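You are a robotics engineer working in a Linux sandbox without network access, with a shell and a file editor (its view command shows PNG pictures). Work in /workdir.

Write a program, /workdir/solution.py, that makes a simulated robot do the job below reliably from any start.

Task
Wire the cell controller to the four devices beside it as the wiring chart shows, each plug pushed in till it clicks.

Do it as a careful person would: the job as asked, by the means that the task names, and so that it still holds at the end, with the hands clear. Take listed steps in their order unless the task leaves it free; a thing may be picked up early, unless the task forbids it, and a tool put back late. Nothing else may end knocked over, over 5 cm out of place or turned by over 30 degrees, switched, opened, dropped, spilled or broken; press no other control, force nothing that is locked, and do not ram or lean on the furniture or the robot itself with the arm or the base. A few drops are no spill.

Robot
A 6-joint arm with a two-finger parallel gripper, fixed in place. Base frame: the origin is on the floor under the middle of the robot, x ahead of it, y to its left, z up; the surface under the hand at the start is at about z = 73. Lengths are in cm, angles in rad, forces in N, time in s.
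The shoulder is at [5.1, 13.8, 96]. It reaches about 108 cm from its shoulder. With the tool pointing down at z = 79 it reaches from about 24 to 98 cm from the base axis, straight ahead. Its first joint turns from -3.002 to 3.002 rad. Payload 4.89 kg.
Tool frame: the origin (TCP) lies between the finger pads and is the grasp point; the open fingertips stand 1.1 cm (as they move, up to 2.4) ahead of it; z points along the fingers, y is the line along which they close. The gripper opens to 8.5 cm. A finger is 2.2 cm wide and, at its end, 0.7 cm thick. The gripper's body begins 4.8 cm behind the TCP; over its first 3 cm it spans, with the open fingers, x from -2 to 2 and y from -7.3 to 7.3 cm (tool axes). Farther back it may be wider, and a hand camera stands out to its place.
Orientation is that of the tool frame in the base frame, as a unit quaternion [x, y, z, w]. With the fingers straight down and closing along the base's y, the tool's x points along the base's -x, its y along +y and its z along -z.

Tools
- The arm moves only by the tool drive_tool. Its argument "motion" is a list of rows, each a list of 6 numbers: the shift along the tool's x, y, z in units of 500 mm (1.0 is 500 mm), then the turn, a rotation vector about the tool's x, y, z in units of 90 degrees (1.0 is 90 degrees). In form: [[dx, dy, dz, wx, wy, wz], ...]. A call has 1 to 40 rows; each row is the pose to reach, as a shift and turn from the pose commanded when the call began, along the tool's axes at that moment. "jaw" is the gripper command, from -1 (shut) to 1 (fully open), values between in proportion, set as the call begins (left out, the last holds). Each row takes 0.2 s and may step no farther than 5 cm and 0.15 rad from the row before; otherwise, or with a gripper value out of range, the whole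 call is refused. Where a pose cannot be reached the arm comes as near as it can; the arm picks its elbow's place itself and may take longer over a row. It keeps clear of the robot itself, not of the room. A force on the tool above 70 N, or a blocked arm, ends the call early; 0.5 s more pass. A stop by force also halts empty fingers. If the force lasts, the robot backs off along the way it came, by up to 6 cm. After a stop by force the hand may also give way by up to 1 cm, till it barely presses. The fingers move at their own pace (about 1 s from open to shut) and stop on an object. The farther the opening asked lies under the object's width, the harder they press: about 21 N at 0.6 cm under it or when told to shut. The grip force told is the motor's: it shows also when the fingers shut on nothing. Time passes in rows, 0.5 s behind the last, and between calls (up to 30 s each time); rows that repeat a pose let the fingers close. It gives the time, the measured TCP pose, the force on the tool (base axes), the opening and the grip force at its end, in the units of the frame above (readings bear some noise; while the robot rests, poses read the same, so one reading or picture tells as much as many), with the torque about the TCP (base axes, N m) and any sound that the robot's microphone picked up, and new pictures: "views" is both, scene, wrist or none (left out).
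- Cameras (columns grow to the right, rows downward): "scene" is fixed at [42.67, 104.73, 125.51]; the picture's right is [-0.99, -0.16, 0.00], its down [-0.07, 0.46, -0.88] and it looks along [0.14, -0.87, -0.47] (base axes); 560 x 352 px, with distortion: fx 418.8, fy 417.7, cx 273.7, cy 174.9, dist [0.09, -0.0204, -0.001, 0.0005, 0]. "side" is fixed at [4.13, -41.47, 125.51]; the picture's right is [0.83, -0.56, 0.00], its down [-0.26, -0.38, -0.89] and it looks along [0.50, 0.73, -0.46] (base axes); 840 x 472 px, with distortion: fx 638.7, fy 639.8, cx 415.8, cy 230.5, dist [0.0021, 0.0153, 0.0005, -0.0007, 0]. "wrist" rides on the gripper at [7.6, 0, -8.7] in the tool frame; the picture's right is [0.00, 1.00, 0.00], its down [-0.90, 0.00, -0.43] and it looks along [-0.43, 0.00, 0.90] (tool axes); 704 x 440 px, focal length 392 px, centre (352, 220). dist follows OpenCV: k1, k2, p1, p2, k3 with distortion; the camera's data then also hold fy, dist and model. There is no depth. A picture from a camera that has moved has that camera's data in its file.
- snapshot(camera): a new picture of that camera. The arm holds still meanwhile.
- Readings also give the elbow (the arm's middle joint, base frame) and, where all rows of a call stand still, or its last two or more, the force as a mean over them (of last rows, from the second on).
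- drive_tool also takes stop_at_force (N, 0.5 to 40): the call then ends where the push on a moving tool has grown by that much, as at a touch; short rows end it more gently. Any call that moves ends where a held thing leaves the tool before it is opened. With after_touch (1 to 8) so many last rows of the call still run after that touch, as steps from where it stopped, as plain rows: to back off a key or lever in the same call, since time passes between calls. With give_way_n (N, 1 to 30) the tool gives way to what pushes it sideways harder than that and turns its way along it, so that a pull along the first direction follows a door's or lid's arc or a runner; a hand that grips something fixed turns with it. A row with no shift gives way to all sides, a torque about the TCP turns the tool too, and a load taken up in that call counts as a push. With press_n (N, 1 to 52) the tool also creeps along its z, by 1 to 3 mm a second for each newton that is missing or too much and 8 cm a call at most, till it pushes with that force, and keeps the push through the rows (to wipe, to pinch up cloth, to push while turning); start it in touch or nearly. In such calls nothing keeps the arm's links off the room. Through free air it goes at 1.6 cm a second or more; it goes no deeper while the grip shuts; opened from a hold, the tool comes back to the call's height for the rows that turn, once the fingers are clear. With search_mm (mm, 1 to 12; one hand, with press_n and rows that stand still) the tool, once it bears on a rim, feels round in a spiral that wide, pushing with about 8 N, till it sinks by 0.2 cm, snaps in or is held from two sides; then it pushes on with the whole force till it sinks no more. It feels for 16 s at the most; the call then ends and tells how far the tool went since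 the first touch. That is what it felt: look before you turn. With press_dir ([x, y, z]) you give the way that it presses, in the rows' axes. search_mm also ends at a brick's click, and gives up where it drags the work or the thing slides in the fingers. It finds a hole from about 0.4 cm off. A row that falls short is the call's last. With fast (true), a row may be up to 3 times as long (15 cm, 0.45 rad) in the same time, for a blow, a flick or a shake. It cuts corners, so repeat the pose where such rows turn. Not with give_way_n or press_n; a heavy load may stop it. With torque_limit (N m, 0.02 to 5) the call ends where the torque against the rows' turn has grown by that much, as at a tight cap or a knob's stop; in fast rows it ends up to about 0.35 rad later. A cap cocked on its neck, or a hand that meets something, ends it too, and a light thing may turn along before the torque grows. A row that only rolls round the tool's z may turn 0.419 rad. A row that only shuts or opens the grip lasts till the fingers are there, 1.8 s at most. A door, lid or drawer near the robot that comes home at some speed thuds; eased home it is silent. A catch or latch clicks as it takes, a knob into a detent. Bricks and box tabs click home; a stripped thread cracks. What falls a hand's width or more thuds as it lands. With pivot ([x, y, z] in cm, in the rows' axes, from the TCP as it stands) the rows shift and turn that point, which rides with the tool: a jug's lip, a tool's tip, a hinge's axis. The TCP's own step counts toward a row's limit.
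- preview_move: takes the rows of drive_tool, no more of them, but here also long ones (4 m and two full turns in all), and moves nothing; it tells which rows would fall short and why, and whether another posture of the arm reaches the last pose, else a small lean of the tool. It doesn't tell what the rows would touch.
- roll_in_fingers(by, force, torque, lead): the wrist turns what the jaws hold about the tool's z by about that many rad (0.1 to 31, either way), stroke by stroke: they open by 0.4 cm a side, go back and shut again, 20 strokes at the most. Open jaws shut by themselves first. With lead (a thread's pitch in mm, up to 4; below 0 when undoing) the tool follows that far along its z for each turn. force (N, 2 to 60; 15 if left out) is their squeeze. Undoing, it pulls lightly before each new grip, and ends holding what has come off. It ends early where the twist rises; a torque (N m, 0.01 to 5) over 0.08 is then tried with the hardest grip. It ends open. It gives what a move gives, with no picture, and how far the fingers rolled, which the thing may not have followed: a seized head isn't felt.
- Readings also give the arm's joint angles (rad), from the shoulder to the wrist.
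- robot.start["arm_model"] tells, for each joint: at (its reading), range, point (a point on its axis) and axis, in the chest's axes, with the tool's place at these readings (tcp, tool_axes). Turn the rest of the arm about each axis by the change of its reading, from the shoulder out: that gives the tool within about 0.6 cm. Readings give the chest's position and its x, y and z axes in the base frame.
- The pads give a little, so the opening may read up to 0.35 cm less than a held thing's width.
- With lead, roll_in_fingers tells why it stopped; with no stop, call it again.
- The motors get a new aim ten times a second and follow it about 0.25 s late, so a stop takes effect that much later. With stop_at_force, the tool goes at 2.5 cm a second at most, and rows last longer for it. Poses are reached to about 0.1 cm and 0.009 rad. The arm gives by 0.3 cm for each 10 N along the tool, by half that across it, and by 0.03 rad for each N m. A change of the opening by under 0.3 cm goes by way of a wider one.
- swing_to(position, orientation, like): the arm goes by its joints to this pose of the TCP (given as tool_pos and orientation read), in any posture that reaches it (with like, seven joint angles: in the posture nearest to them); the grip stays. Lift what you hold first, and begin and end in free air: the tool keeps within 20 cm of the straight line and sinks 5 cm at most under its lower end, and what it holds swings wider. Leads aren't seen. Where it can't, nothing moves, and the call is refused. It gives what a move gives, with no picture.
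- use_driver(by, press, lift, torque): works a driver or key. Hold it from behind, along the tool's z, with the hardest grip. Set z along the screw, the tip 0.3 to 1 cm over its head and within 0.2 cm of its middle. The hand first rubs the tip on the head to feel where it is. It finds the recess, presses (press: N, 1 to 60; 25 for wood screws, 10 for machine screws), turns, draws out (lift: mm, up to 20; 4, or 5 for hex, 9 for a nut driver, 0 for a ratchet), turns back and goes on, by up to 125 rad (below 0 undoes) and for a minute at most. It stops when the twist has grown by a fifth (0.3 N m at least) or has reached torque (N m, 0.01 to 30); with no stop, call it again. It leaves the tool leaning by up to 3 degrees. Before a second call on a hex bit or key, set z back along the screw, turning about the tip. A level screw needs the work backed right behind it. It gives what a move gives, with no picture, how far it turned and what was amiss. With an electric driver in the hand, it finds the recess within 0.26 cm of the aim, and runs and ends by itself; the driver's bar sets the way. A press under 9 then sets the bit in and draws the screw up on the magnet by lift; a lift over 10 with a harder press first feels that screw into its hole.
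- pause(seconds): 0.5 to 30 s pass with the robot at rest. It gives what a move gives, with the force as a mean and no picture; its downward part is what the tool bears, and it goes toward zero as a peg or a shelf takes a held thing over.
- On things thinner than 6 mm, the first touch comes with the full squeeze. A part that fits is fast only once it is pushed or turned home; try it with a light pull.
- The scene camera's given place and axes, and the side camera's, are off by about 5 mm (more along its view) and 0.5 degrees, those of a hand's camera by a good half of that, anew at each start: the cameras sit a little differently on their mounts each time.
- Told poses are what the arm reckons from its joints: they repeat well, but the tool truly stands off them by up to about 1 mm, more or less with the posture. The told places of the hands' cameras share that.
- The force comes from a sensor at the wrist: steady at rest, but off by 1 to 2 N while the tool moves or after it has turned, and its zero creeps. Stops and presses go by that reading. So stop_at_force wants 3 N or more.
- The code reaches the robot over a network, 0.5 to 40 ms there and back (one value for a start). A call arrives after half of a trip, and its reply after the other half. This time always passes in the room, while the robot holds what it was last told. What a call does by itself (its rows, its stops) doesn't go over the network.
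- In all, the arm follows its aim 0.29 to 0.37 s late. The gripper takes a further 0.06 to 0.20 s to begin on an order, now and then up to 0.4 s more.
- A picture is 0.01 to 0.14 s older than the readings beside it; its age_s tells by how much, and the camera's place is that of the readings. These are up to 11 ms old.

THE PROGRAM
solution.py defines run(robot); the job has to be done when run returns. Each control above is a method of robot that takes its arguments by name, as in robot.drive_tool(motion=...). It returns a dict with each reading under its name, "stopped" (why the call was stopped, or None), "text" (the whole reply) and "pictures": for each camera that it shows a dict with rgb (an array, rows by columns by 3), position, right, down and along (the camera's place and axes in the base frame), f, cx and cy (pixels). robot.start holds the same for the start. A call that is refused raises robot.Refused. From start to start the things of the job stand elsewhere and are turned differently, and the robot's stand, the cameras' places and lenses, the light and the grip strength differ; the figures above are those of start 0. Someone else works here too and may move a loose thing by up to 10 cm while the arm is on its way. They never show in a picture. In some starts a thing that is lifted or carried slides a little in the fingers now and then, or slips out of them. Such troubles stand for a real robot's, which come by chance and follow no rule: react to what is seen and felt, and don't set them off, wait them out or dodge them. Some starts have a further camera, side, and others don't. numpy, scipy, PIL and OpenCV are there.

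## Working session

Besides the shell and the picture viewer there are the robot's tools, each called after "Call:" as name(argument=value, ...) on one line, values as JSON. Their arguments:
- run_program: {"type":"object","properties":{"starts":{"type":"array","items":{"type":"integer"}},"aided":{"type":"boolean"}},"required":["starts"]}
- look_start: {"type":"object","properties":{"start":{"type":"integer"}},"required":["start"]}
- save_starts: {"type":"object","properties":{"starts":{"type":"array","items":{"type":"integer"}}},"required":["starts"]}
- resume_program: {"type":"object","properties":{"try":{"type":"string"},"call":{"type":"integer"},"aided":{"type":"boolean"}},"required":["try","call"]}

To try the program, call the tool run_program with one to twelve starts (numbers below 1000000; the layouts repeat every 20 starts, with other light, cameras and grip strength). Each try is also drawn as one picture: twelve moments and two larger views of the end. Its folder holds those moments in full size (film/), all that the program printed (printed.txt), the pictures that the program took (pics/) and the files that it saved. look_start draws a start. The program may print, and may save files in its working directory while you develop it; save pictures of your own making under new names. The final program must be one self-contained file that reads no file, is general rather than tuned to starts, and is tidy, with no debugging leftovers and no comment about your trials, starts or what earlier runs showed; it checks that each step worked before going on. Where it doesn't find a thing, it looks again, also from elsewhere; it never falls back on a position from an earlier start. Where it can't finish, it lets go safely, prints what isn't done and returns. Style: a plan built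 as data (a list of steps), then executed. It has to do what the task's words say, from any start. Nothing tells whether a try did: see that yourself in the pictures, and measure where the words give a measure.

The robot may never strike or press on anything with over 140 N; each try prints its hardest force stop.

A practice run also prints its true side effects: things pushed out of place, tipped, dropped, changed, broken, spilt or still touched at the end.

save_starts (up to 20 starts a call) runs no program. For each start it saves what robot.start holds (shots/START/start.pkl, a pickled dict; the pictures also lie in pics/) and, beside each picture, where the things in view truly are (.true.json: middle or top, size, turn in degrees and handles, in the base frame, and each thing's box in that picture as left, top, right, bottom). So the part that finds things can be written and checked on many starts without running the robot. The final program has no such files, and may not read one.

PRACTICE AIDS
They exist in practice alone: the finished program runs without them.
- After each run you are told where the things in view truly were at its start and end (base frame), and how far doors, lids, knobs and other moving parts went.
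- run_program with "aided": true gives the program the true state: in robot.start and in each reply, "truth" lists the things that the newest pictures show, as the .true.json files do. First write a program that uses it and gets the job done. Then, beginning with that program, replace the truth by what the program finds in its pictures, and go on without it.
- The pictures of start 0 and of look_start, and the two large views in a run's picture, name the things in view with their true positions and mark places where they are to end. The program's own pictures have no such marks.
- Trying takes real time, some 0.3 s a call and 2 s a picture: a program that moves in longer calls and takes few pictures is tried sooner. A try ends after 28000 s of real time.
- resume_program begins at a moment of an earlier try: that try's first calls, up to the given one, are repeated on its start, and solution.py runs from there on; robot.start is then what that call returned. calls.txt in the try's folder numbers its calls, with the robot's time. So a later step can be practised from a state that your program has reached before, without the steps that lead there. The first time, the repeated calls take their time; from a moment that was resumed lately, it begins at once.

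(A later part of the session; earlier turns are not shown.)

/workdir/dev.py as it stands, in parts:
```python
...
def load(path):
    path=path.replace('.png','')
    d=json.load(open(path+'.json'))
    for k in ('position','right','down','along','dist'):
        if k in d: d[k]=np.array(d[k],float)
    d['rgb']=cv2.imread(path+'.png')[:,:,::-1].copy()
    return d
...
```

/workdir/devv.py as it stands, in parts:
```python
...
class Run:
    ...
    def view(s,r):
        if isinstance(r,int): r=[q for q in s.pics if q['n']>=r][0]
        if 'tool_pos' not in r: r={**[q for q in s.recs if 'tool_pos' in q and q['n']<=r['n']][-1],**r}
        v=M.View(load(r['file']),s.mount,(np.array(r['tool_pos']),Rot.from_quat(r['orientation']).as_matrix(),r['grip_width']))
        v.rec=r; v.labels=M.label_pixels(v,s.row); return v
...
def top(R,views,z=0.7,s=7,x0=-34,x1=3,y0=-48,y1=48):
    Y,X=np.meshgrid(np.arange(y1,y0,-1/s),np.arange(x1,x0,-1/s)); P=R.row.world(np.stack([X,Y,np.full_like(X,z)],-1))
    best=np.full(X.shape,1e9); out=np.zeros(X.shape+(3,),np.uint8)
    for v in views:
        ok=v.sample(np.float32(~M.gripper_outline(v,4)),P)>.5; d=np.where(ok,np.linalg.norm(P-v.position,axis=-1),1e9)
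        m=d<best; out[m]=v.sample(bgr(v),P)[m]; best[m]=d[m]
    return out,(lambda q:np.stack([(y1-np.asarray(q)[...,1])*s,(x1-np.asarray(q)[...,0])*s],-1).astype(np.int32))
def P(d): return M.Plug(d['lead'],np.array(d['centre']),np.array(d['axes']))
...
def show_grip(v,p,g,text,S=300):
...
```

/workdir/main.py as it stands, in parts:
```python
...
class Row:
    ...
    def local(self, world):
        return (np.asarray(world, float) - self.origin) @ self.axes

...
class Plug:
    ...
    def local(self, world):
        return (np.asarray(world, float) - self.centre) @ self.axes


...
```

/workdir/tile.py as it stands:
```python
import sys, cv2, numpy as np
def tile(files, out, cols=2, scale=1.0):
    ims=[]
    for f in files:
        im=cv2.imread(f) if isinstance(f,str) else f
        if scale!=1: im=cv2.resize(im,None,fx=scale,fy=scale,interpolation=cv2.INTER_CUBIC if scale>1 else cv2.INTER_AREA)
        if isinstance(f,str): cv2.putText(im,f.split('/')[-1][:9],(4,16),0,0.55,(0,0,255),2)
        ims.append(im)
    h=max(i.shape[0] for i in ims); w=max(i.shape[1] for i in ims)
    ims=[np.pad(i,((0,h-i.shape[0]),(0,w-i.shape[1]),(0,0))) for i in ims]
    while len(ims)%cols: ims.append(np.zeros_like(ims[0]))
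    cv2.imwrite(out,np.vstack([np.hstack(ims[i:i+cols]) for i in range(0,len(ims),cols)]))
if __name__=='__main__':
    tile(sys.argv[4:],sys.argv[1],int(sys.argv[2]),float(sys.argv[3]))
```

```bash
cd /workdir && cat exp_log.py exp_dev.py devv.py grips.py stops.py; for r in 40 41 42 48; do echo == $r; cat runs/010_start$r/steps.txt | cut -c1-170; done
```

```text
import json, time
LOG = open("log.jsonl", "w")
class Spy:
    """dev only: logs every call, with the truth."""
    def __init__(s, robot):
        s.r = robot; s.start = robot.start; s.Refused = robot.Refused; s.n = 0; s.tag = ""; s.truth = []; s.t0 = time.time()
    def __getattr__(s, name):
        f = getattr(s.r, name)
        def call(**kw):
            r = f(**kw); s.n += 1
            if r.get("truth") is not None and r.get("pictures"): s.truth = r["truth"]
            rec = {k: v for k, v in r.items() if k not in ("pictures", "text") and not k.startswith(("chest", "joints allow", "elbow"))}
            rec.update(n=s.n, call=name, tag=s.tag, real=round(time.time() - s.t0, 1), kw={k: (len(v) if k == "motion" else v) for k, v in kw.items()},
                       cams={c: [float(v) for v in p["position"]] for c, p in (r.get("pictures") or {}).items()})
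            LOG.write(json.dumps(rec, default=lambda o: np.asarray(o).tolist()) + "\n"); LOG.flush()
            return r
        return call
    def note(s, **kw):
        LOG.write(json.dumps(dict(note=kw, n=s.n), default=lambda o: np.asarray(o).tolist()) + "\n"); LOG.flush()
import traceback
OUT = []; CNT = Counter()
def _wrap(name):
    f = getattr(Job, name)
    def g(self, *a, **k):
        spy = self.robot; old = spy.tag
        spy.tag = (LEAD_OF[a[0]] + " " + name if name in ("connect", "park", "reseat") else name if name in ("scan", "check", "search", "survey") else (old.split() or [""])[0] + " " + name)
        if name in ("connect", "park"): spy.act = name
        try:
            out = f(self, *a, **k)
            if name == "survey": spy.note(row=[self.row.origin, self.row.yaw, self.row.offsets], mount=self.arm.mount)
            if name == "choose_grip":
                p = a[1]; spy.note(grip=vars(out), plug=vars(p), socket=a[0], seated=list(self.seated), neighbours=[vars(q) for q in a[2]], spot=self.spot, act=spy.act)
                q = self.row.local(p.centre)
                OUT.append(f"{spy.n} {spy.act} {p.lead} {a[0][1]} {q[0]:.1f},{q[1]:.1f} {np.degrees(wrap(p.yaw - self.row.yaw)):.0f} m{p.match:.2f} {out.use} a{p.local(out.tip)[0]:.1f} t{np.degrees(out.tilt):.0f} o{out.opening} L{(out.landing @ p.axes).round(1)} d{np.linalg.norm(out.draw):.1f} c{out.cost:.1f} {'pinned' * int(self.pinned)}")
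                CNT[(out.use if spy.act == "connect" else "park") + ("-spread" if out.landing[2] else "-slide" if out.landing.any() else "")] += 1
            if name == "take" and self.held is not None: spy.note(held=vars(self.held))
            return out
        except Trouble as t:
            if not hasattr(t, "seen"): t.seen = 1; spy.note(trouble=str(t)); OUT.append(f"{spy.n} ! {t}"); print(spy.n, end=" ! ")
            raise
        finally:
            spy.tag = old
    setattr(Job, name, g)
for _n in "survey scan search inspect choose_grip take carry enter push_home let_go connect check park reseat".split():
    if hasattr(Job, _n): _wrap(_n)
_run = run
def run(robot):
    spy = Spy(robot)
    try: _run(spy)
    except Exception: traceback.print_exc(file=__import__("sys").stdout)
    print("END real", round(time.time() - spy.t0), "calls", spy.n, dict(CNT))
    open("steps.txt", "w").write("\n".join(OUT) + "\n")
from dev import *
from tile import tile
import main as M
from scipy.spatial.transform import Rotation as Rot
class Run:
    def __init__(s,name):
        s.recs=runlog(name); n=[r for r in s.recs if 'note' in r and 'row' in r['note']][0]['note']
        s.row=M.Row(np.array(n['row'][0]),n['row'][1],n['row'][2]); s.mount=np.array(n['mount'])
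        s.pics=[r for r in s.recs if 'file' in r]
    def view(s,r):
        if isinstance(r,int): r=[q for q in s.pics if q['n']>=r][0]
        if 'tool_pos' not in r: r={**[q for q in s.recs if 'tool_pos' in q and q['n']<=r['n']][-1],**r}
        v=M.View(load(r['file']),s.mount,(np.array(r['tool_pos']),Rot.from_quat(r['orientation']).as_matrix(),r['grip_width']))
        v.rec=r; v.labels=M.label_pixels(v,s.row); return v
PAL=np.array([(255,120,40),(40,220,40),(30,30,255),(20,140,255),(0,0,0),(200,40,150),(30,240,255),(128,128,128),(255,255,255)],np.uint8)
def bgr(v): return v.rgb[:,:,::-1].copy()
def truths(r,lead):
    T=r.get('truth') or []; T=T['things'] if isinstance(T,dict) else T; out=[]
    for t in T:
        if t['name']==lead+' plug':
            yaw=M.deg(t.get('yaw',0)+90); out.append((np.array(t['centre'])+M.heading(yaw)*(0.45-M.TIP[M.KIND[lead]]/2),yaw,t))
    return out
def draw(im,v,p,col=(255,255,255)):
    for s in M.plug_solids(p.lead):
        cv2.polylines(im,[cv2.convexHull((v.project(p.world(s))*8).astype(np.int32))],True,col,1,cv2.LINE_AA,3)
def top(R,views,z=0.7,s=7,x0=-34,x1=3,y0=-48,y1=48):
    Y,X=np.meshgrid(np.arange(y1,y0,-1/s),np.arange(x1,x0,-1/s)); P=R.row.world(np.stack([X,Y,np.full_like(X,z)],-1))
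    best=np.full(X.shape,1e9); out=np.zeros(X.shape+(3,),np.uint8)
    for v in views:
        ok=v.sample(np.float32(~M.gripper_outline(v,4)),P)>.5; d=np.where(ok,np.linalg.norm(P-v.position,axis=-1),1e9)
        m=d<best; out[m]=v.sample(bgr(v),P)[m]; best[m]=d[m]
    return out,(lambda q:np.stack([(y1-np.asarray(q)[...,1])*s,(x1-np.asarray(q)[...,0])*s],-1).astype(np.int32))
def P(d): return M.Plug(d['lead'],np.array(d['centre']),np.array(d['axes']))
def cases(runs,pat='',only=None):
    """(name,R,note,plug,close views,overview views) for each grip"""
    import re
    for run in runs:
        R=Run(run)
        for r in R.recs:
            g=r.get('note',{})
            if 'grip' in g and re.search(pat,g['grip']['use']) and (only is None or f"{run[9:]}:{r['n']}" in only):
                pics=[q for q in R.pics if q['n']<=r['n']]; k=len(pics)-3; j=k
                while j>0 and pics[j-1]['tag'].endswith('scan'): j-=1
                yield f"{run[9:]}:{r['n']}",R,g,P(g['plug']),[R.view(q) for q in pics[k:]],(lambda R=R,s=pics[j:k][-4:]:[R.view(q) for q in s]),r['n']
def show_grip(v,p,g,text,S=300):
    im=bgr(v); draw(im,v,p); A=M.hand(g['yaw'],g['tilt']); tip=np.array(g['tip']); L=np.array(g.get('landing',np.zeros(3)))
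    for t,o,col in ((tip+L,0 if L[2] else g['opening'],(255,255,0)),(tip,g['opening'],(255,0,255))):
        for s in (-1,1):
            q=t+np.array([[a,s*(o/2+b),0] for a,b in ((-1.1,0),(1.1,0),(1.1,.75),(-1.1,.75))])@A.T
            cv2.polylines(im,[v.project(q).astype(np.int32)],True,col,1,cv2.LINE_AA)
    cv2.arrowedLine(im,*[tuple(v.project(x).astype(int).tolist()) for x in (tip,tip+np.array(g['draw']))],(255,0,255),1,cv2.LINE_AA)
    c=v.project(p.centre).astype(int); x0=np.clip(c[0]-120,0,464); y0=np.clip(c[1]-140,0,200); im=cv2.resize(im[y0:y0+240,x0:x0+240],(S,S))
    for c,w in (((255,255,255),3),((0,0,0),1)): cv2.putText(im,text,(3,S-8),0,.48,c,w)
    return im
from devv import *
import sys,re
# grips.py RUNS [lo hi [mincost]] : middle inspect view of each grip
lo,hi,mc=[float(a) for a in sys.argv[2:]]+[0,9999,0][len(sys.argv)-2:]; ims=[]
for run in sys.argv[1].split(','):
    R=Run(run)
    for r in R.recs:
        g=r.get('note',{}).get('grip')
        if g and lo<=r['n']<=hi and g['cost']>=mc: ims.append(show_grip(R.view(r['n']-1),P(r['note']['plug']),g,f"{run[9:]}:{r['n']} {r['note']['act'][:4]} {g['use']} c{g['cost']:.1f} {'^' if g['landing'][2] else ''}"))
tile(ims[:20],'v/a.png',5); print(len(ims))
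from devv import *
import sys
for run in sys.argv[1:]:
    R=Run(run); k=0
    for r in R.recs:
        if r.get('stopped') or (r.get('heard') and 'snap'!=r['heard']):
            k+=1
            if k>7: break
            A=Rot.from_quat(r['orientation']).as_matrix()
            print(run,r['n'],r['tag'],R.row.local(r['tool_pos']).round(1),'tilt',round(np.degrees(np.arcsin(A[:,2]@M.heading(R.row.yaw)))),np.round(r['contact_force']),r.get('heard'),str(r.get('stopped'))[:70])
== 40
14 park yellow SIGNAL -5.4,-20.9 -0 m0.99 wire a-0.3 t14 o2.7 L[0. 0. 0.] d0.0 c0.0 
31 park yellow 7 -5.5,-16.6 3 m0.99 wire a-0.3 t14 o2.7 L[0. 0. 0.] d0.0 c0.0 
48 connect orange POWER -4.3,-10.6 -18 m0.99 wire a-0.3 t14 o2.7 L[0. 0. 0.] d0.0 c0.0 
70 connect orange 4 -2.9,-6.4 -20 m0.99 wire a-0.3 t14 o2.7 L[0. 0. 0.] d0.0 c0.0 
92 connect purple 6 -5.5,-30.7 31 m0.99 wire a-0.3 t14 o2.7 L[0. 0. 0.] d0.0 c0.0 
114 park yellow SIGNAL -6.3,-21.2 -2 m0.99 wire a-0.7 t26 o2.7 L[0. 0. 0.] d0.0 c0.8 pinned
130 connect purple CLAMP -5.6,-29.8 -46 m0.99 wire a-0.3 t14 o2.7 L[0. 0. 0.] d0.0 c0.0 
152 connect yellow SIGNAL -7.2,-21.2 -3 m0.99 wire a-0.3 t14 o2.7 L[0.  0.8 1.3] d0.8 c2.5 pinned
178 connect yellow 7 0.4,-15.0 24 m0.99 pull a-5.8 t24 o1.4 L[-0.   1.2  1.2] d6.5 c21.9 pinned
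197 connect yellow 7 -5.9,-15.3 31 m0.99 wire a-0.7 t26 o2.7 L[0. 0. 0.] d0.0 c1.4 pinned
218 connect black VENT -6.7,0.9 40 m0.99 wire a-0.7 t26 o2.7 L[-2.8  0.1 -0.4] d5.8 c4.7 pinned
223 ! the fingers shut to 1.73 cm at the black plug
231 connect black VENT -6.4,1.1 38 m0.99 wire a-0.0 t26 o2.7 L[-2.8  0.  -0.1] d5.2 c5.0 pinned
236 ! the fingers shut to 1.73 cm at the black plug
244 connect black VENT -6.0,1.8 52 m0.25 wire a-0.7 t26 o2.2 L[-1.2  1.2  1.3] d4.5 c5.8 pinned
250 ! the fingers met something at the black plug
257 connect black VENT -6.0,1.3 45 m0.99 wire a0.0 t26 o2.2 L[0.  0.4 1.3] d0.4 c4.2 pinned
263 ! the fingers met something at the black plug
270 connect blue DATA -14.2,20.7 15 m0.99 wire a-1.1 t26 o2.7 L[0. 0. 0.] d0.0 c1.3 
290 connect blue 1 -12.3,16.8 -48 m0.99 wire a-0.3 t26 o2.7 L[0. 0. 0.] d0.0 c0.6 pinned
311 connect red POWER -10.8,11.8 3 m0.99 wire a-0.3 t14 o2.7 L[0. 0. 0.] d0.5 c0.2 
332 connect red 3 -10.2,7.4 -40 m0.99 wire a-0.3 t14 o2.7 L[0. 0. 0.] d0.0 c0.0 
352 connect green 2 -0.3,15.1 -12 m0.98 wire a-1.1 t42 o2.2 L[0. 0. 0.] d0.0 c1.3 
373 connect green DATA -2.7,19.2 -0 m0.99 wire a-0.3 t14 o2.7 L[0. 0. 0.] d0.0 c0.0 pinned
393 connect black VENT -6.2,1.1 48 m0.98 wire a0.0 t26 o2.7 L[0.  1.6 1.3] d2.4 c5.5 pinned
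399 ! the fingers met something at the black plug
405 connect black VENT -6.2,1.0 50 m0.99 wire a0.0 t14 o2.2 L[ 1.2 -0.   1.3] d0.8 c6.0 pinned
411 ! the fingers met something at the black plug
417 connect black VENT -6.2,0.9 48 m0.99 wire a-1.1 t26 o2.7 L[-2.8  0.   0. ] d6.6 c6.0 pinned
427 ! the black lead is caught
435 ! the black plug is not where it was
440 ! the black plug is not where it was
445 ! the black plug is not where it was
450 connect black 5 -7.4,1.3 63 m0.99 wire a-0.3 t14 o2.7 L[0. 0. 0.] d0.8 c0.2 pinned
== 41
14 connect black VENT -5.7,-2.0 6 m0.98 wire a-0.3 t14 o2.7 L[0. 0. 0.] d0.0 c0.0 
36 connect black 5 -7.6,-1.9 59 m0.99 wire a-0.3 t14 o2.7 L[0. 0. 0.] d0.0 c0.0 
57 connect blue DATA -5.6,21.5 32 m0.99 wire a-0.3 t14 o2.7 L[0. 0. 0.] d0.0 c0.0 pinned
79 connect blue 1 -2.9,17.7 24 m0.99 wire a-0.3 t18 o2.7 L[0. 0. 0.] d0.0 c0.0 pinned
101 ! the red plug is not where it was
108 ! the red plug is not where it was
115 connect red POWER -6.8,7.7 -16 m0.71 wire a0.0 t14 o2.7 L[0. 0. 0.] d0.0 c0.3 pinned
136 connect red 3 -8.7,10.8 -62 m0.99 wire a-0.3 t14 o2.7 L[3.5 0.  0.2] d3.5 c3.5 pinned
161 connect green 2 -12.8,21.9 -15 m0.99 wire a-0.3 t14 o2.2 L[0. 0. 0.] d0.0 c0.9 pinned
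164 ! the fingers met something at the green plug
172 connect green 2 -12.9,21.9 -15 m0.99 wire a-0.3 t14 o2.2 L[-0.  -0.   1.3] d0.0 c2.8 pinned
178 ! the fingers met something at the green plug
186 connect green 2 -12.8,21.9 -14 m0.99 wire a-0.3 t14 o2.2 L[ 1.4 -0.   0. ] d0.9 c3.2 pinned
189 ! the fingers met something at the green plug
197 connect green 2 -12.8,21.9 -14 m0.99 wire a-0.3 t14 o2.2 L[-1.2 -0.   1.3] d1.2 c3.5 pinned
203 ! the fingers met something at the green plug
211 connect orange 4 -5.3,-9.0 23 m0.99 wire a-0.3 t26 o2.7 L[0. 0. 0.] d0.0 c1.5 pinned
233 connect orange POWER -3.2,-13.2 28 m0.99 wire a-0.3 t18 o2.7 L[0. 0. 0.] d0.0 c0.5 pinned
255 connect yellow SIGNAL -12.2,-20.9 17 m0.99 wire a-0.7 t14 o2.7 L[0. 0. 0.] d0.0 c0.9 
276 connect yellow 7 -13.1,-17.3 19 m0.99 wire a-0.7 t14 o2.7 L[-2.8  0.   0. ] d2.8 c3.1 
281 ! the fingers shut to 0.00 cm at the yellow plug
290 connect yellow 7 -10.8,-15.3 62 m0.99 wire a0.0 t14 o2.7 L[ 1.4 -0.   0. ] d1.4 c2.1 pinned
314 connect purple 6 -13.3,-25.2 -5 m0.99 wire a-1.1 t26 o2.2 L[-2.8  0.   0. ] d6.7 c12.0 pinned
319 ! the fingers shut to 0.08 cm at the purple plug
328 connect purple 6 -11.5,-24.9 -0 m0.99 pull a-5.8 t4 o1.4 L[0. 0. 0.] d3.5 c12.2 pinned
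342 connect purple 6 -13.8,-23.0 -5 m0.99 wire a-0.3 t14 o2.7 L[0.7 0.  0. ] d0.7 c1.9 pinned
370 ! the purple plug is not where it was
381 ! the purple plug is not where it was
392 ! the purple plug is not where it was
403 connect green 2 -12.9,21.9 -14 m0.99 wire a-1.1 t26 o2.2 L[0. 0. 0.] d0.0 c3.2 pinned
423 ! the purple plug is not where it was
434 connect green DATA -2.7,26.1 0 m0.99 wire a-1.1 t34 o2.8 L[0. 0. 0.] d0.0 c2.6 pinned
476 ! the purple plug is not where it was
481 ! the purple plug is not where it was
492 ! the purple plug is not where it was
503 ! the purple plug is not where it was
510 ! the purple plug is not where it was
521 ! the purple plug is not where it was
== 42
14 connect yellow SIGNAL -9.1,-21.4 5 m0.99 wire a-0.3 t14 o2.7 L[0. 0. 0.] d0.0 c0.0 
35 connect yellow 7 -9.1,-17.3 41 m0.99 wire a-0.3 t14 o2.7 L[0. 0. 0.] d0.0 c0.0 
56 connect black VENT -4.6,-2.3 -10 m0.98 wire a-0.3 t14 o2.7 L[0. 0. 0.] d0.0 c0.0 
78 connect black 5 -7.5,-3.6 53 m0.99 wire a-0.3 t14 o2.7 L[0. 0. 0.] d0.0 c0.0 
99 connect red POWER -5.0,14.9 -2 m0.99 wire a-0.3 t14 o2.7 L[0. 0. 0.] d0.0 c0.0 
121 connect red 3 -5.1,10.6 -19 m0.99 wire a-0.3 t14 o2.7 L[0. 0. 0.] d0.0 c0.0 
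143 connect blue DATA -10.2,22.9 -10 m0.99 wire a-0.3 t26 o2.7 L[-2.1  0.   0. ] d4.7 c3.4 pinned
167 connect blue 1 -11.1,17.8 -30 m0.99 wire a0.0 t14 o2.7 L[0. 0. 0.] d0.0 c0.8 pinned
191 connect green 2 -13.1,27.9 -28 m0.98 wire a-0.3 t14 o2.7 L[-2.1 -0.   0. ] d3.1 c2.6 
213 connect green DATA -11.4,31.2 51 m0.99 wire a0.0 t14 o2.2 L[ 4.2 -0.   0. ] d4.2 c5.5 pinned
235 connect orange 4 -3.3,-18.8 38 m0.34 wire a-1.1 t26 o2.7 L[-2.8 -0.   0. ] d5.9 c5.9 pinned
239 ! the fingers met something at the orange plug
245 ! the orange plug is not where it was
250 ! the orange plug is not where it was
255 ! the orange plug is not where it was
260 connect purple 6 -10.5,-26.3 -9 m0.99 wire a-0.3 t14 o2.7 L[0. 0. 0.] d0.0 c0.0 pinned
280 park orange POWER -2.4,-18.5 30 m0.21 wire a-1.1 t26 o2.7 L[-2.8  0.   0. ] d6.5 c6.9 pinned
284 ! the fingers met something at the orange plug
290 park orange POWER -2.4,-17.9 30 m0.18 wire a-0.7 t26 o2.7 L[-2.8 -0.   0. ] d6.3 c8.0 pinned
307 park orange 4 -2.9,-20.3 21 m0.99 wire a-0.3 t26 o2.7 L[0. 0. 0.] d0.0 c1.5 pinned
322 park orange 4 -5.4,-21.3 23 m0.99 wire a-1.0 t14 o2.7 L[0. 0. 0.] d0.0 c1.3 pinned
337 connect purple CLAMP -3.7,-32.7 -57 m0.99 wire a-0.7 t26 o2.8 L[0. 0. 0.] d0.0 c2.2 pinned
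357 ! the orange plug is not where it was
362 ! the orange plug is not where it was
367 ! the orange plug is not where it was
372 ! the orange plug is not where it was
377 ! the orange plug is not where it was
382 ! the orange plug is not where it was
387 connect orange POWER -4.6,-21.0 24 m0.99 wire a-0.7 t18 o2.7 L[-0.3  1.2  1.4] d1.2 c3.5 pinned
393 ! the fingers met something at the orange plug
399 connect orange POWER -4.7,-20.6 27 m0.99 wire a-0.7 t26 o2.7 L[-0.3 -0.1  1.4] d0.0 c2.8 pinned
405 ! the fingers met something at the orange plug
411 connect orange POWER -4.7,-20.5 27 m0.99 wire a-0.7 t22 o2.7 L[ 0.9 -0.1  1.7] d1.2 c3.7 pinned
417 ! the fingers met something at the orange plug
423 connect orange POWER -4.7,-20.5 28 m0.99 wire a-1.1 t14 o2.7 L[-1.4  0.7  1.2] d1.4 c4.1 pinned
429 ! the fingers met something at the orange plug
435 connect orange POWER -4.8,-20.4 28 m0.99 wire a-0.7 t14 o2.2 L[0. 0. 0.] d0.0 c4.1 pinned
438 ! the fingers met something at the orange plug
444 connect orange POWER -4.8,-20.1 32 m0.99 wire a-0.7 t30 o2.7 L[0.9 0.7 1.7] d1.4 c3.4 pinned
450 ! the fingers met something at the orange plug
456 ! the orange plug is not where it was
461 connect orange POWER -4.9,-20.0 32 m0.99 wire a-0.1 t42 o2.2 L[0. 0. 0.] d0.0 c3.4 pinned
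464 ! the fingers met something at the orange plug
470 connect orange POWER -4.9,-19.9 34 m0.99 wire a-0.4 t38 o2.7 L[-0.2 -0.1  1.2] d0.0 c2.8 pinned
476 ! the fingers met something at the orange plug
482 ! the orange plug is not where it was
== 48
14 connect blue DATA -13.7,21.8 2 m0.99 wire a-0.3 t14 o2.7 L[0. 0. 0.] d0.0 c0.0 
35 connect blue 1 -12.9,17.5 -55 m0.99 wire a-0.3 t14 o2.7 L[0. 0. 0.] d0.0 c0.0 
56 connect red POWER -10.0,12.4 7 m0.99 wire a-0.3 t14 o2.7 L[-2.1  0.   0. ] d2.1 c2.5 
79 connect red 3 -6.3,6.8 -31 m0.99 wire a-0.3 t14 o2.2 L[0. 0. 0.] d0.0 c0.8 pinned
101 connect orange 4 -6.8,-9.3 -4 m0.99 wire a-0.3 t14 o2.7 L[0. 0. 0.] d0.0 c0.0 
122 connect orange POWER -7.0,-13.6 -25 m0.99 wire a-0.3 t14 o2.7 L[0. 0. 0.] d0.0 c0.0 
143 connect yellow SIGNAL -7.6,-22.3 3 m0.99 wire a-0.3 t14 o2.7 L[0. 0. 0.] d0.0 c0.0 
164 connect yellow 7 -7.3,-18.4 36 m0.99 wire a-0.3 t14 o2.7 L[-2.1 -0.   0. ] d3.4 c2.6 
187 connect purple 6 -12.5,-29.0 -17 m0.99 wire a-1.1 t14 o2.8 L[-2.7 -0.6  0. ] d2.8 c5.7 pinned
211 connect purple CLAMP -13.1,-32.0 -71 m0.99 wire a-0.3 t14 o2.7 L[0. 0. 0.] d0.0 c0.0 pinned
232 connect black VENT -12.2,2.4 -70 m0.99 wire a-0.3 t14 o2.7 L[0. 0. 0.] d0.0 c0.0 pinned
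253 connect black 5 -10.7,11.3 91 m0.99 wire a-0.3 t14 o2.7 L[ 3.4 -0.   0.7] d3.5 c3.6 pinned
261 ! the black lead is caught
269 connect black 5 -10.6,11.7 93 m0.98 wire a-0.3 t14 o2.7 L[2.1 0.  0. ] d2.1 c2.7 pinned
277 ! the black lead is caught
285 connect black 5 -10.6,11.7 92 m0.98 wire a0.0 t14 o2.2 L[ 0.7 -0.   0.1] d0.7 c3.6 pinned
293 ! the black lead is caught
301 connect black 5 -10.5,11.8 93 m0.99 wire a-1.1 t14 o2.7 L[-2.8  0.  -0.4] d5.9 c4.8 pinned
309 ! the black lead is caught
317 connect green 2 -7.7,25.4 -10 m0.99 wire a-0.3 t14 o2.7 L[0. 0. 0.] d0.0 c0.0 pinned
337 connect green DATA -5.1,30.5 43 m0.99 wire a-0.3 t14 o2.7 L[0. 0. 0.] d0.0 c0.2 pinned
359 connect black 5 -11.1,10.9 90 m0.98 wire a-1.1 t14 o2.7 L[-2.1  0.   0. ] d5.0 c4.1 pinned
364 ! the fingers shut to 0.36 cm at the black plug
370 connect black 5 -12.1,11.2 101 m0.97 wire a-0.3 t14 o2.7 L[-2.8 -0.   0. ] d5.0 c3.5 pinned
375 ! the fingers shut to 1.72 cm at the black plug
381 connect black 5 -12.7,11.2 108 m0.99 shift a-0.3 t6 o2.7 L[-4.2 -0.   0. ] d5.2 c10.8 pinned
385 ! the fingers met something at the black plug
392 connect black 5 -12.7,11.2 105 m0.99 wire a-1.1 t14 o2.7 L[-2.8 -0.   0. ] d5.2 c4.2 pinned
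400 ! the black lead is caught
407 connect black 5 -12.5,10.8 95 m0.98 wire a0.0 t14 o2.2 L[-1.2  0.8  1.3] d2.3 c5.7 pinned
413 ! the fingers met something at the black plug
418 connect black 5 -11.6,10.9 92 m0.99 wire a-0.3 t26 o2.8 L[-2.1  0.4  0. ] d2.5 c6.2 pinned
426 ! the black lead is caught
```

```bash
cd /workdir && cat dev.py | head -40; python3 - <<'E'
from devv import *
R=Run('010_start55')
for r in R.recs:
    if 72<=r['n']<=86:
        if 'note' in r: print(r['n'],{k:(v if k in('trouble','socket') else '') for k,v in r['note'].items()}); continue
        print(r['n'],r['tag'],r['call'],r['kw'],np.round(r['tool_pos'],2),np.round(r['contact_force']),r.get('joint angles'),r['grip_width'],r.get('stopped'))
E
ls runs/010_start55; grep -n "280\|hardest" -r runs/010_start55/*.txt | head
```

```text
import json, cv2, numpy as np, glob
def load(path):
    path=path.replace('.png','')
    d=json.load(open(path+'.json'))
    for k in ('position','right','down','along','dist'):
        if k in d: d[k]=np.array(d[k],float)
    d['rgb']=cv2.imread(path+'.png')[:,:,::-1].copy()
    return d
def proj(c,P):
    P=np.asarray(P,float); q=(P-c['position'])@np.stack([c['right'],c['down'],c['along']],1)
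    return np.stack([c['f']*q[...,0]/q[...,2]+c['cx'],c['f']*q[...,1]/q[...,2]+c['cy']],-1)
def ray(c,uv):
    d=c['along']+(uv[0]-c['cx'])/c['f']*c['right']+(uv[1]-c['cy'])/c['f']*c['down']; return d/np.linalg.norm(d)
def tri(obs):
    A=np.zeros((3,3));b=np.zeros(3)
    for c,uv in obs:
        d=ray(c,uv);M=np.eye(3)-np.outer(d,d);A+=M;b+=M@c['position']
    X=np.linalg.solve(A,b); return X,[np.round(proj(c,X)-uv,1).tolist() for c,uv in obs]
def rect(c,o,u,v,w,h,s):
    a,b=np.meshgrid(np.arange(int(w*s))/s,np.arange(int(h*s))/s)
    P=np.array(o)+a[...,None]*np.array(u)+b[...,None]*np.array(v)
    m=proj(c,P).astype(np.float32)
    return cv2.remap(c['rgb'],m[...,0],m[...,1],cv2.INTER_CUBIC)
def runlog(run):
    """records of a run, each with .file for its wrist picture"""
    recs=[json.loads(l) for l in open(f'runs/{run}/log.jsonl')]
    files=[(f[:-5],json.load(open(f))['position']) for f in sorted(glob.glob(f'runs/{run}/pics/*_wrist.json'))]
    i=0
    for r in recs:
        if 'wrist' in r.get('cams',{}):
            j=i
            while j<len(files) and np.abs(np.array(files[j][1])-r['cams']['wrist']).max()>1e-6: j+=1
            if j<len(files): r['file']=files[j][0]; i=j+1
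    return recs
72 scan drive_tool {'motion': 8, 'views': 'wrist', 'jaw': 1.0} [45.36 58.39 98.99] [-1. -0.  0.] [0.785, 0.524, 0.0, 1.295, 1.815, 1.569, 0.784] 8.48 None
73 orange inspect drive_tool {'motion': 11, 'views': 'wrist', 'jaw': 1.0} [50.63 27.91 88.  ] [-2. -0.  1.] [0.281, 0.295, 0.0, 1.916, 2.082, 1.529, 0.281] 8.48 None
74 orange inspect drive_tool {'motion': 5, 'views': 'wrist', 'jaw': 1.0} [43.74 19.85 89.87] [0. 0. 0.] [0.194, -0.059, 0.0, 2.402, 2.573, 1.618, 0.188] 8.48 None
75 orange inspect drive_tool {'motion': 5, 'views': 'wrist', 'jaw': 1.0} [50.6  11.86 88.12] [-2. -0.  1.] [-0.033, 0.162, 0.0, 2.084, 2.114, 1.573, -0.035] 8.48 None
75 {'grip': '', 'plug': '', 'socket': ['controller', '4'], 'seated': '', 'neighbours': '', 'spot': '', 'act': ''}
76 orange take drive_tool {'motion': 9, 'views': 'wrist', 'jaw': -0.3647058823529411} [48.22 19.78 80.6 ] [1. 0. 1.] [0.218, 0.295, 0.0, 2.351, 2.847, 1.707, 0.592] 2.69 None
77 orange take drive_tool {'motion': 1, 'views': 'none', 'jaw': -0.3647058823529411} [48.65 19.55 79.17] [1. 0. 1.] [0.215, 0.344, 0.0, 2.353, 2.901, 1.712, 0.586] 2.69 None
78 orange take drive_tool {'motion': 5, 'views': 'none', 'stop_at_force': 6} [49.45 19.22 75.79] [1. 0. 1.] [0.204, 0.456, 0.0, 2.347, 3.009, 1.71, 0.576] 2.69 None
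79 orange take drive_tool {'motion': 2, 'views': 'none', 'jaw': -1.0} [49.93 19.48 76.82] [-1.  0.  1.] [0.206, 0.438, 0.0, 2.344, 3.016, 1.707, 0.576] 1.66 stopped in row 2: the force on the tool passed its limit at 280 N (the readings are from after the stop); the commanded pose is now the measured one
79 {'held': ''}
80 orange carry drive_tool {'motion': 4, 'views': 'none', 'stop_at_force': 6} [49.92 19.51 76.74] [0. 0. 0.] [0.206, 0.436, 0.0, 2.344, 3.009, 1.709, 0.578] 1.66 stopped in row 1: the force on the tool changed by as much as was asked; the commanded pose now lies on the row's line, as far along as the tool got
81 orange carry drive_tool {'motion': 1, 'views': 'none', 'stop_at_force': 10} [49.93 19.52 76.84] [ 0. -0. -0.] [0.208, 0.435, 0.0, 2.344, 3.007, 1.709, 0.578] 1.66 None
81 {'trouble': 'the orange lead is caught'}
82  let_go drive_tool {'motion': 1, 'views': 'none', 'stop_at_force': 4} [49.93 19.52 76.84] [-0. -0.  0.] [0.208, 0.435, 0.0, 2.344, 3.007, 1.709, 0.578] 1.66 None
83  let_go drive_tool {'motion': 2, 'views': 'none', 'jaw': -0.39764705882352935} [49.93 19.52 76.84] [-0.  0.  0.] [0.208, 0.435, 0.0, 2.344, 3.007, 1.709, 0.578] 2.56 None
84  let_go drive_tool {'motion': 5, 'views': 'none', 'stop_at_force': 4} [48.35 20.09 83.03] [-0. -0. -0.] [0.229, 0.234, 0.0, 2.347, 2.808, 1.714, 0.599] 2.56 None
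85 scan drive_tool {'motion': 11, 'views': 'wrist', 'jaw': 1.0} [45.31 -7.56 98.89] [-3.  0.  0.] [-0.531, -0.204, 0.0, 2.155, 1.948, 1.571, -0.531] 8.51 None
86 scan drive_tool {'motion': 8, 'views': 'wrist', 'jaw': 1.0} [45.44 14.43 99.  ] [-2. -0.  0.] [0.024, -0.154, 0.0, 2.112, 1.957, 1.571, 0.026] 8.51 None
calls.txt
film
film.png
log.jsonl
pics
printed.txt
solution.py
steps.txt
runs/010_start55/calls.txt:115:115 280.3 s drive_tool
runs/010_start55/calls.txt:280:280 658.5 s drive_tool
```

```bash
cd /workdir && python3 - <<'E'
import pickle,glob,numpy as np
f=sorted(glob.glob('shots/*/start.pkl'))[0]
s=pickle.load(open(f,'rb'))
print(f); print(s['arm_model']); print([k for k in s]); print(s['text'][:1500])
E
```

```text
shots/0/start.pkl
{'at': [0.06615, -0.0007, 0.0, 1.77099, 1.77081, 1.57115, 0.06667], 'range': [[-2.96706, 2.96706], [-1.65806, 1.95477], [0.0, 0.0], [0.03491, 2.86234], [-1.15192, 4.76475], [-2.96706, 2.96706], [-3.05433, 3.05433]], 'point': [[6.0, 0.0, 0.0], [5.09, 13.77, 0.0], [5.09, 13.77, 0.0], [5.92, 0.7, 42.5], [44.26, 3.24, 34.73], [43.42, 15.91, 34.73], [53.4, 16.57, 24.73]], 'axis': [[0.0, 0.0, 1.0], [-0.0661, 0.9978, 0.0], [0.0, 0.0, 0.0], [-0.0661, 0.9978, 0.0], [0.0661, -0.9978, 0.0], [-0.9978, -0.0661, -0.0004], [0.0004, -0.0004, -1.0]], 'slides': [False, False, False, False, False, False, False], 'tcp': [53.41, 16.56, 10.53], 'tool_axes': [[-1.0, 0.0005, -0.0004], [0.0005, 1.0, -0.0004], [0.0004, -0.0004, -1.0]]}
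['stopped', 'text', 't', 'tool_pos', 'orientation', 'contact_force', 'wrist_torque', 'grip_width', 'grip_force', 'joint angles', 'elbow', 'chest position', 'chest axes', 'pictures', 'arm_model']
t: 0.0
tool_pos: [53.41, 16.55, 106.55]
orientation: [0.0, 1.0, 0.0, 0.0]
contact_force: [0.0, 0.0, 0.0]
wrist_torque: [0.0, 0.0, 0.0]
grip_width: 8.52
grip_force: 0.0
joint angles: [0.066, 0.0, 0.0, 1.772, 1.772, 1.571, 0.066]
elbow: [5.89, 0.69, 138.5]
chest position: [0.0, 0.0, 95.99]
chest axes: [[1.0, 0.0, 0.0], [0.0, 1.0, 0.0], [0.0, 0.0, 1.0]]
```

```bash
cd /workdir && python3 - <<'E'
from devv import *
R=Run('010_start55')
ims=[]
g=[r for r in R.recs if r['n']==75 and 'note' in r][0]['note']
print(g['grip'],R.row.origin,R.row.yaw, R.row.local(np.array(g['plug']['centre'])))
for n in (74,76):
    v=R.view(n); ims.append(show_grip(v,P(g['plug']),g['grip'],str(n),600))
tile(ims,'v/a.png',2)
for r in R.recs:
    if 76<=r['n']<=84 and 'note' not in r: print(r['n'],r['t'],r['wrist_torque'],r['grip_force'],r.get('heard'),r.get('elbow'))
E
cat runs/010_start55/steps.txt | head -12; cat runs/010_start55/printed.txt | tail
```

```text
{'use': 'wire', 'tip': [49.94435987237682, 19.046668889488718, 73.44415904238954], 'yaw': -0.3864955370937384, 'tilt': 0.24434609527920614, 'opening': 2.7, 'cost': 2.2423697333784234, 'landing': [0.0, 0.0, 0.0], 'draw': [0.0, 0.0, 0.0]} [61.43294186 25.43151419 72.97804496] -0.0014431507269599365 [-10.8306106   -6.66434378   0.7       ]
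76 191.5 [0.06, 0.2, -0.03] 0.1 None None
77 192.7 [0.07, 0.2, -0.03] 0.0 None None
78 194.9 [-0.02, 0.05, -0.03] 0.9 None None
79 196.2 [-0.05, -0.04, 0.0] 37.9 None None
80 197.0 [-0.01, 0.03, -0.04] 37.6 None None
81 197.8 [0.0, 0.01, 0.03] 37.2 None None
82 198.6 [0.0, -0.01, 0.0] 37.9 None None
83 199.8 [0.0, -0.02, 0.0] 0.0 None None
84 203.0 [0.05, -0.01, 0.01] 0.0 None None
14 connect yellow SIGNAL -3.3,-17.3 -19 m0.99 wire a-0.3 t14 o2.7 L[0. 0. 0.] d0.0 c0.0 
36 connect yellow 7 -2.4,-13.4 4 m0.99 wire a-0.3 t14 o2.7 L[0. 0. 0.] d0.0 c0.0 
58 park black 5 -5.1,0.3 12 m0.98 wire a-0.3 t14 o2.7 L[0. 0. 0.] d0.0 c0.0 
75 connect orange 4 -10.8,-6.7 -22 m0.99 wire a-0.7 t14 o2.7 L[0. 0. 0.] d0.0 c2.2 pinned
81 ! the orange lead is caught
91 connect black VENT -5.4,-10.5 -30 m0.98 wire a-0.3 t14 o2.7 L[-2.8  0.   0. ] d4.3 c3.1 pinned
115 connect black 5 -5.6,-1.0 42 m0.98 wire a-0.3 t14 o2.7 L[0. 0. 0.] d0.0 c0.0 pinned
137 connect red POWER -2.2,11.0 -19 m0.99 wire a-0.3 t22 o2.7 L[0. 0. 0.] d2.0 c0.6 
160 connect red 3 -3.7,6.9 -24 m0.99 wire a-0.3 t14 o2.7 L[0. 0. 0.] d0.0 c0.0 
182 connect orange 4 -8.0,-5.3 22 m0.99 wire a-0.3 t14 o2.7 L[0. 0. 0.] d2.1 c0.7 pinned
191 ! the orange lead is caught
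201 connect orange 4 -9.9,-6.1 21 m0.99 wire a-0.3 t14 o2.7 L[2.8 0.  0. ] d2.8 c2.7 pinned
81 ! the orange lead is caught
191 ! the orange lead is caught
211 ! the orange lead is caught
231 ! the orange lead is caught
END real 2450 calls 426 {'wire': 10, 'park': 1, 'wire-slide': 5, 'wire-spread': 3}
```

View /workdir/v/a.png

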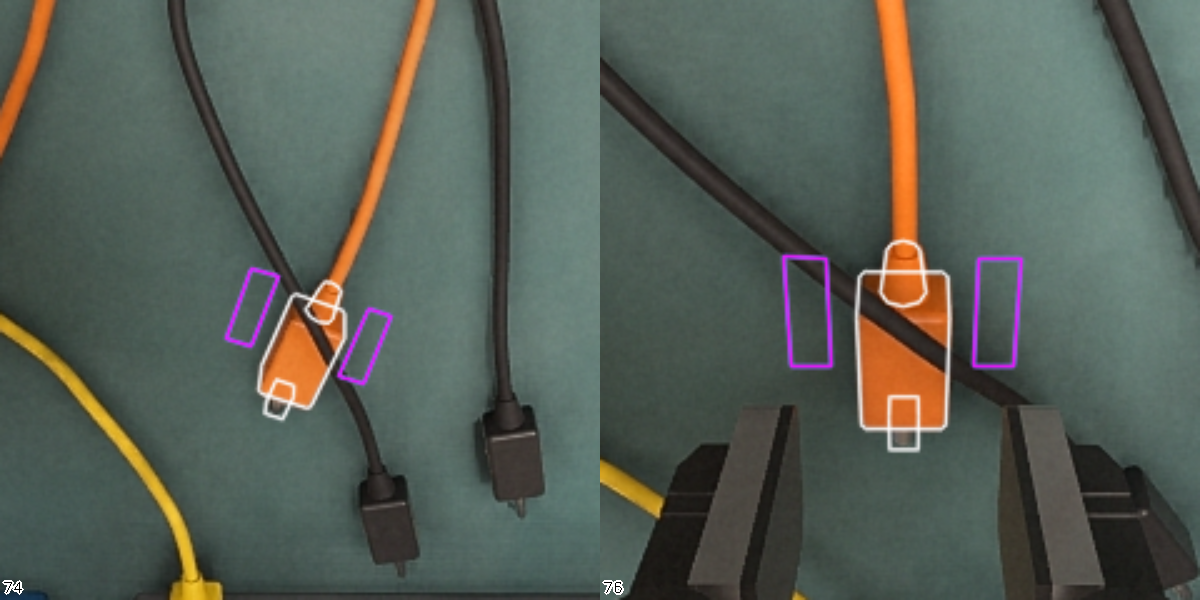

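```bash
cd /workdir
cat > film.py <<'E'
from devv import *
import sys
# film.py RUN [lo hi]: top views of the scans
run=sys.argv[1]; lo,hi=[int(a) for a in sys.argv[2:4]] or (0,9999); R=Run(run); groups=[]; prev=False
for q in R.pics:
    s=q['tag'].endswith('scan')
    if s and not prev: groups.append([])
    if s: groups[-1].append(q)
    prev=s
groups=[g for g in groups if lo<=g[0]['n']<=hi][:12]; ims=[]
for g in groups:
    im,_=top(R,[R.view(q) for q in g[:4]],s=7)
    cv2.putText(im,str(g[0]['n']),(4,250),0,.6,(255,255,255),2); ims.append(im)
tile(ims,'v/a.png',2); print([g[0]['n'] for g in groups])
E
cat tile.py; python3 film.py 010_start48 0 300
```

```text
import sys, cv2, numpy as np
def tile(files, out, cols=2, scale=1.0):
    ims=[]
    for f in files:
        im=cv2.imread(f) if isinstance(f,str) else f
        if scale!=1: im=cv2.resize(im,None,fx=scale,fy=scale,interpolation=cv2.INTER_CUBIC if scale>1 else cv2.INTER_AREA)
        if isinstance(f,str): cv2.putText(im,f.split('/')[-1][:9],(4,16),0,0.55,(0,0,255),2)
        ims.append(im)
    h=max(i.shape[0] for i in ims); w=max(i.shape[1] for i in ims)
    ims=[np.pad(i,((0,h-i.shape[0]),(0,w-i.shape[1]),(0,0))) for i in ims]
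    while len(ims)%cols: ims.append(np.zeros_like(ims[0]))
    cv2.imwrite(out,np.vstack([np.hstack(ims[i:i+cols]) for i in range(0,len(ims),cols)]))
if __name__=='__main__':
    tile(sys.argv[4:],sys.argv[1],int(sys.argv[2]),float(sys.argv[3]))
[8, 29, 50, 73, 95, 116, 137, 158, 181, 205, 227, 248]
```

View /workdir/v/a.png

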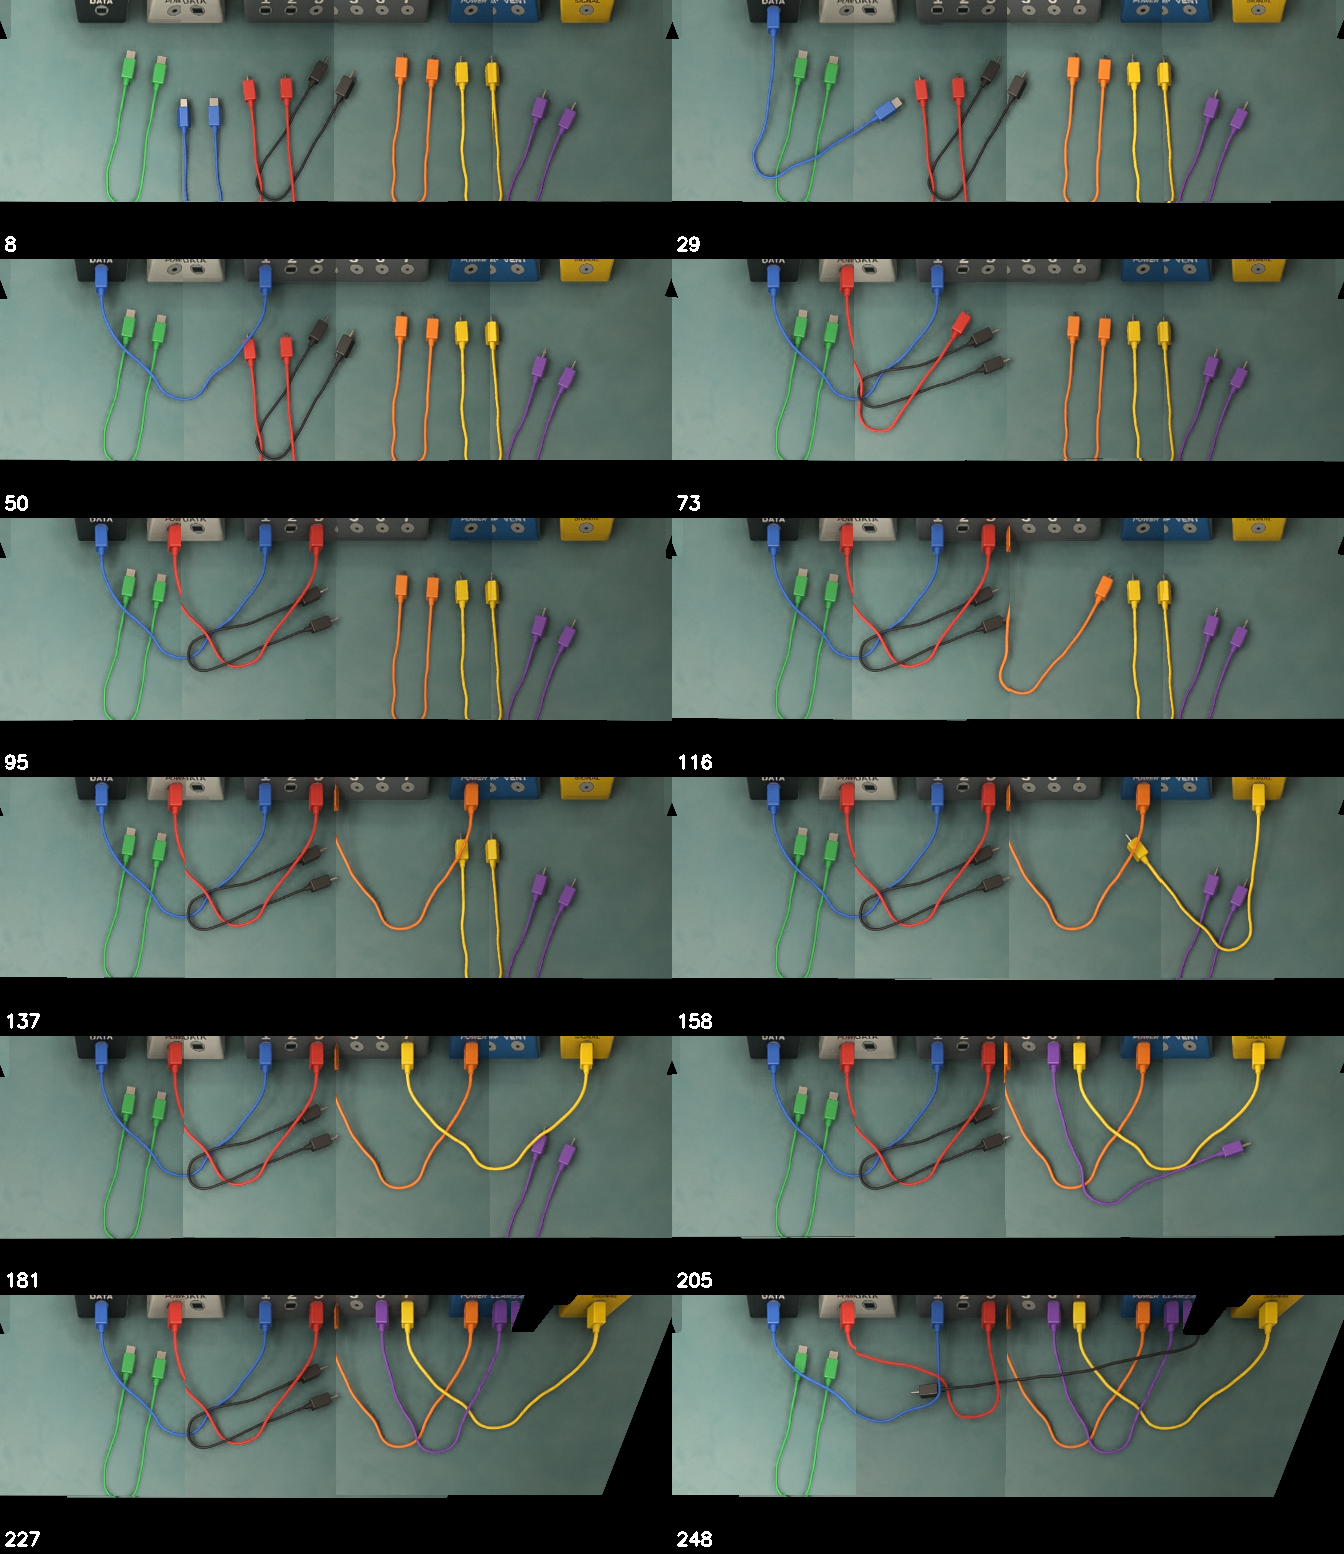

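```bash
cd /workdir && python3 film.py 010_start42 0 260 && cp v/a.png v/b.png && python3 film.py 010_start40 0 270
```

```text
[8, 29, 50, 72, 93, 115, 137, 161, 185, 208, 231, 241]
[8, 25, 42, 64, 86, 108, 124, 146, 172, 191, 213, 226]
```

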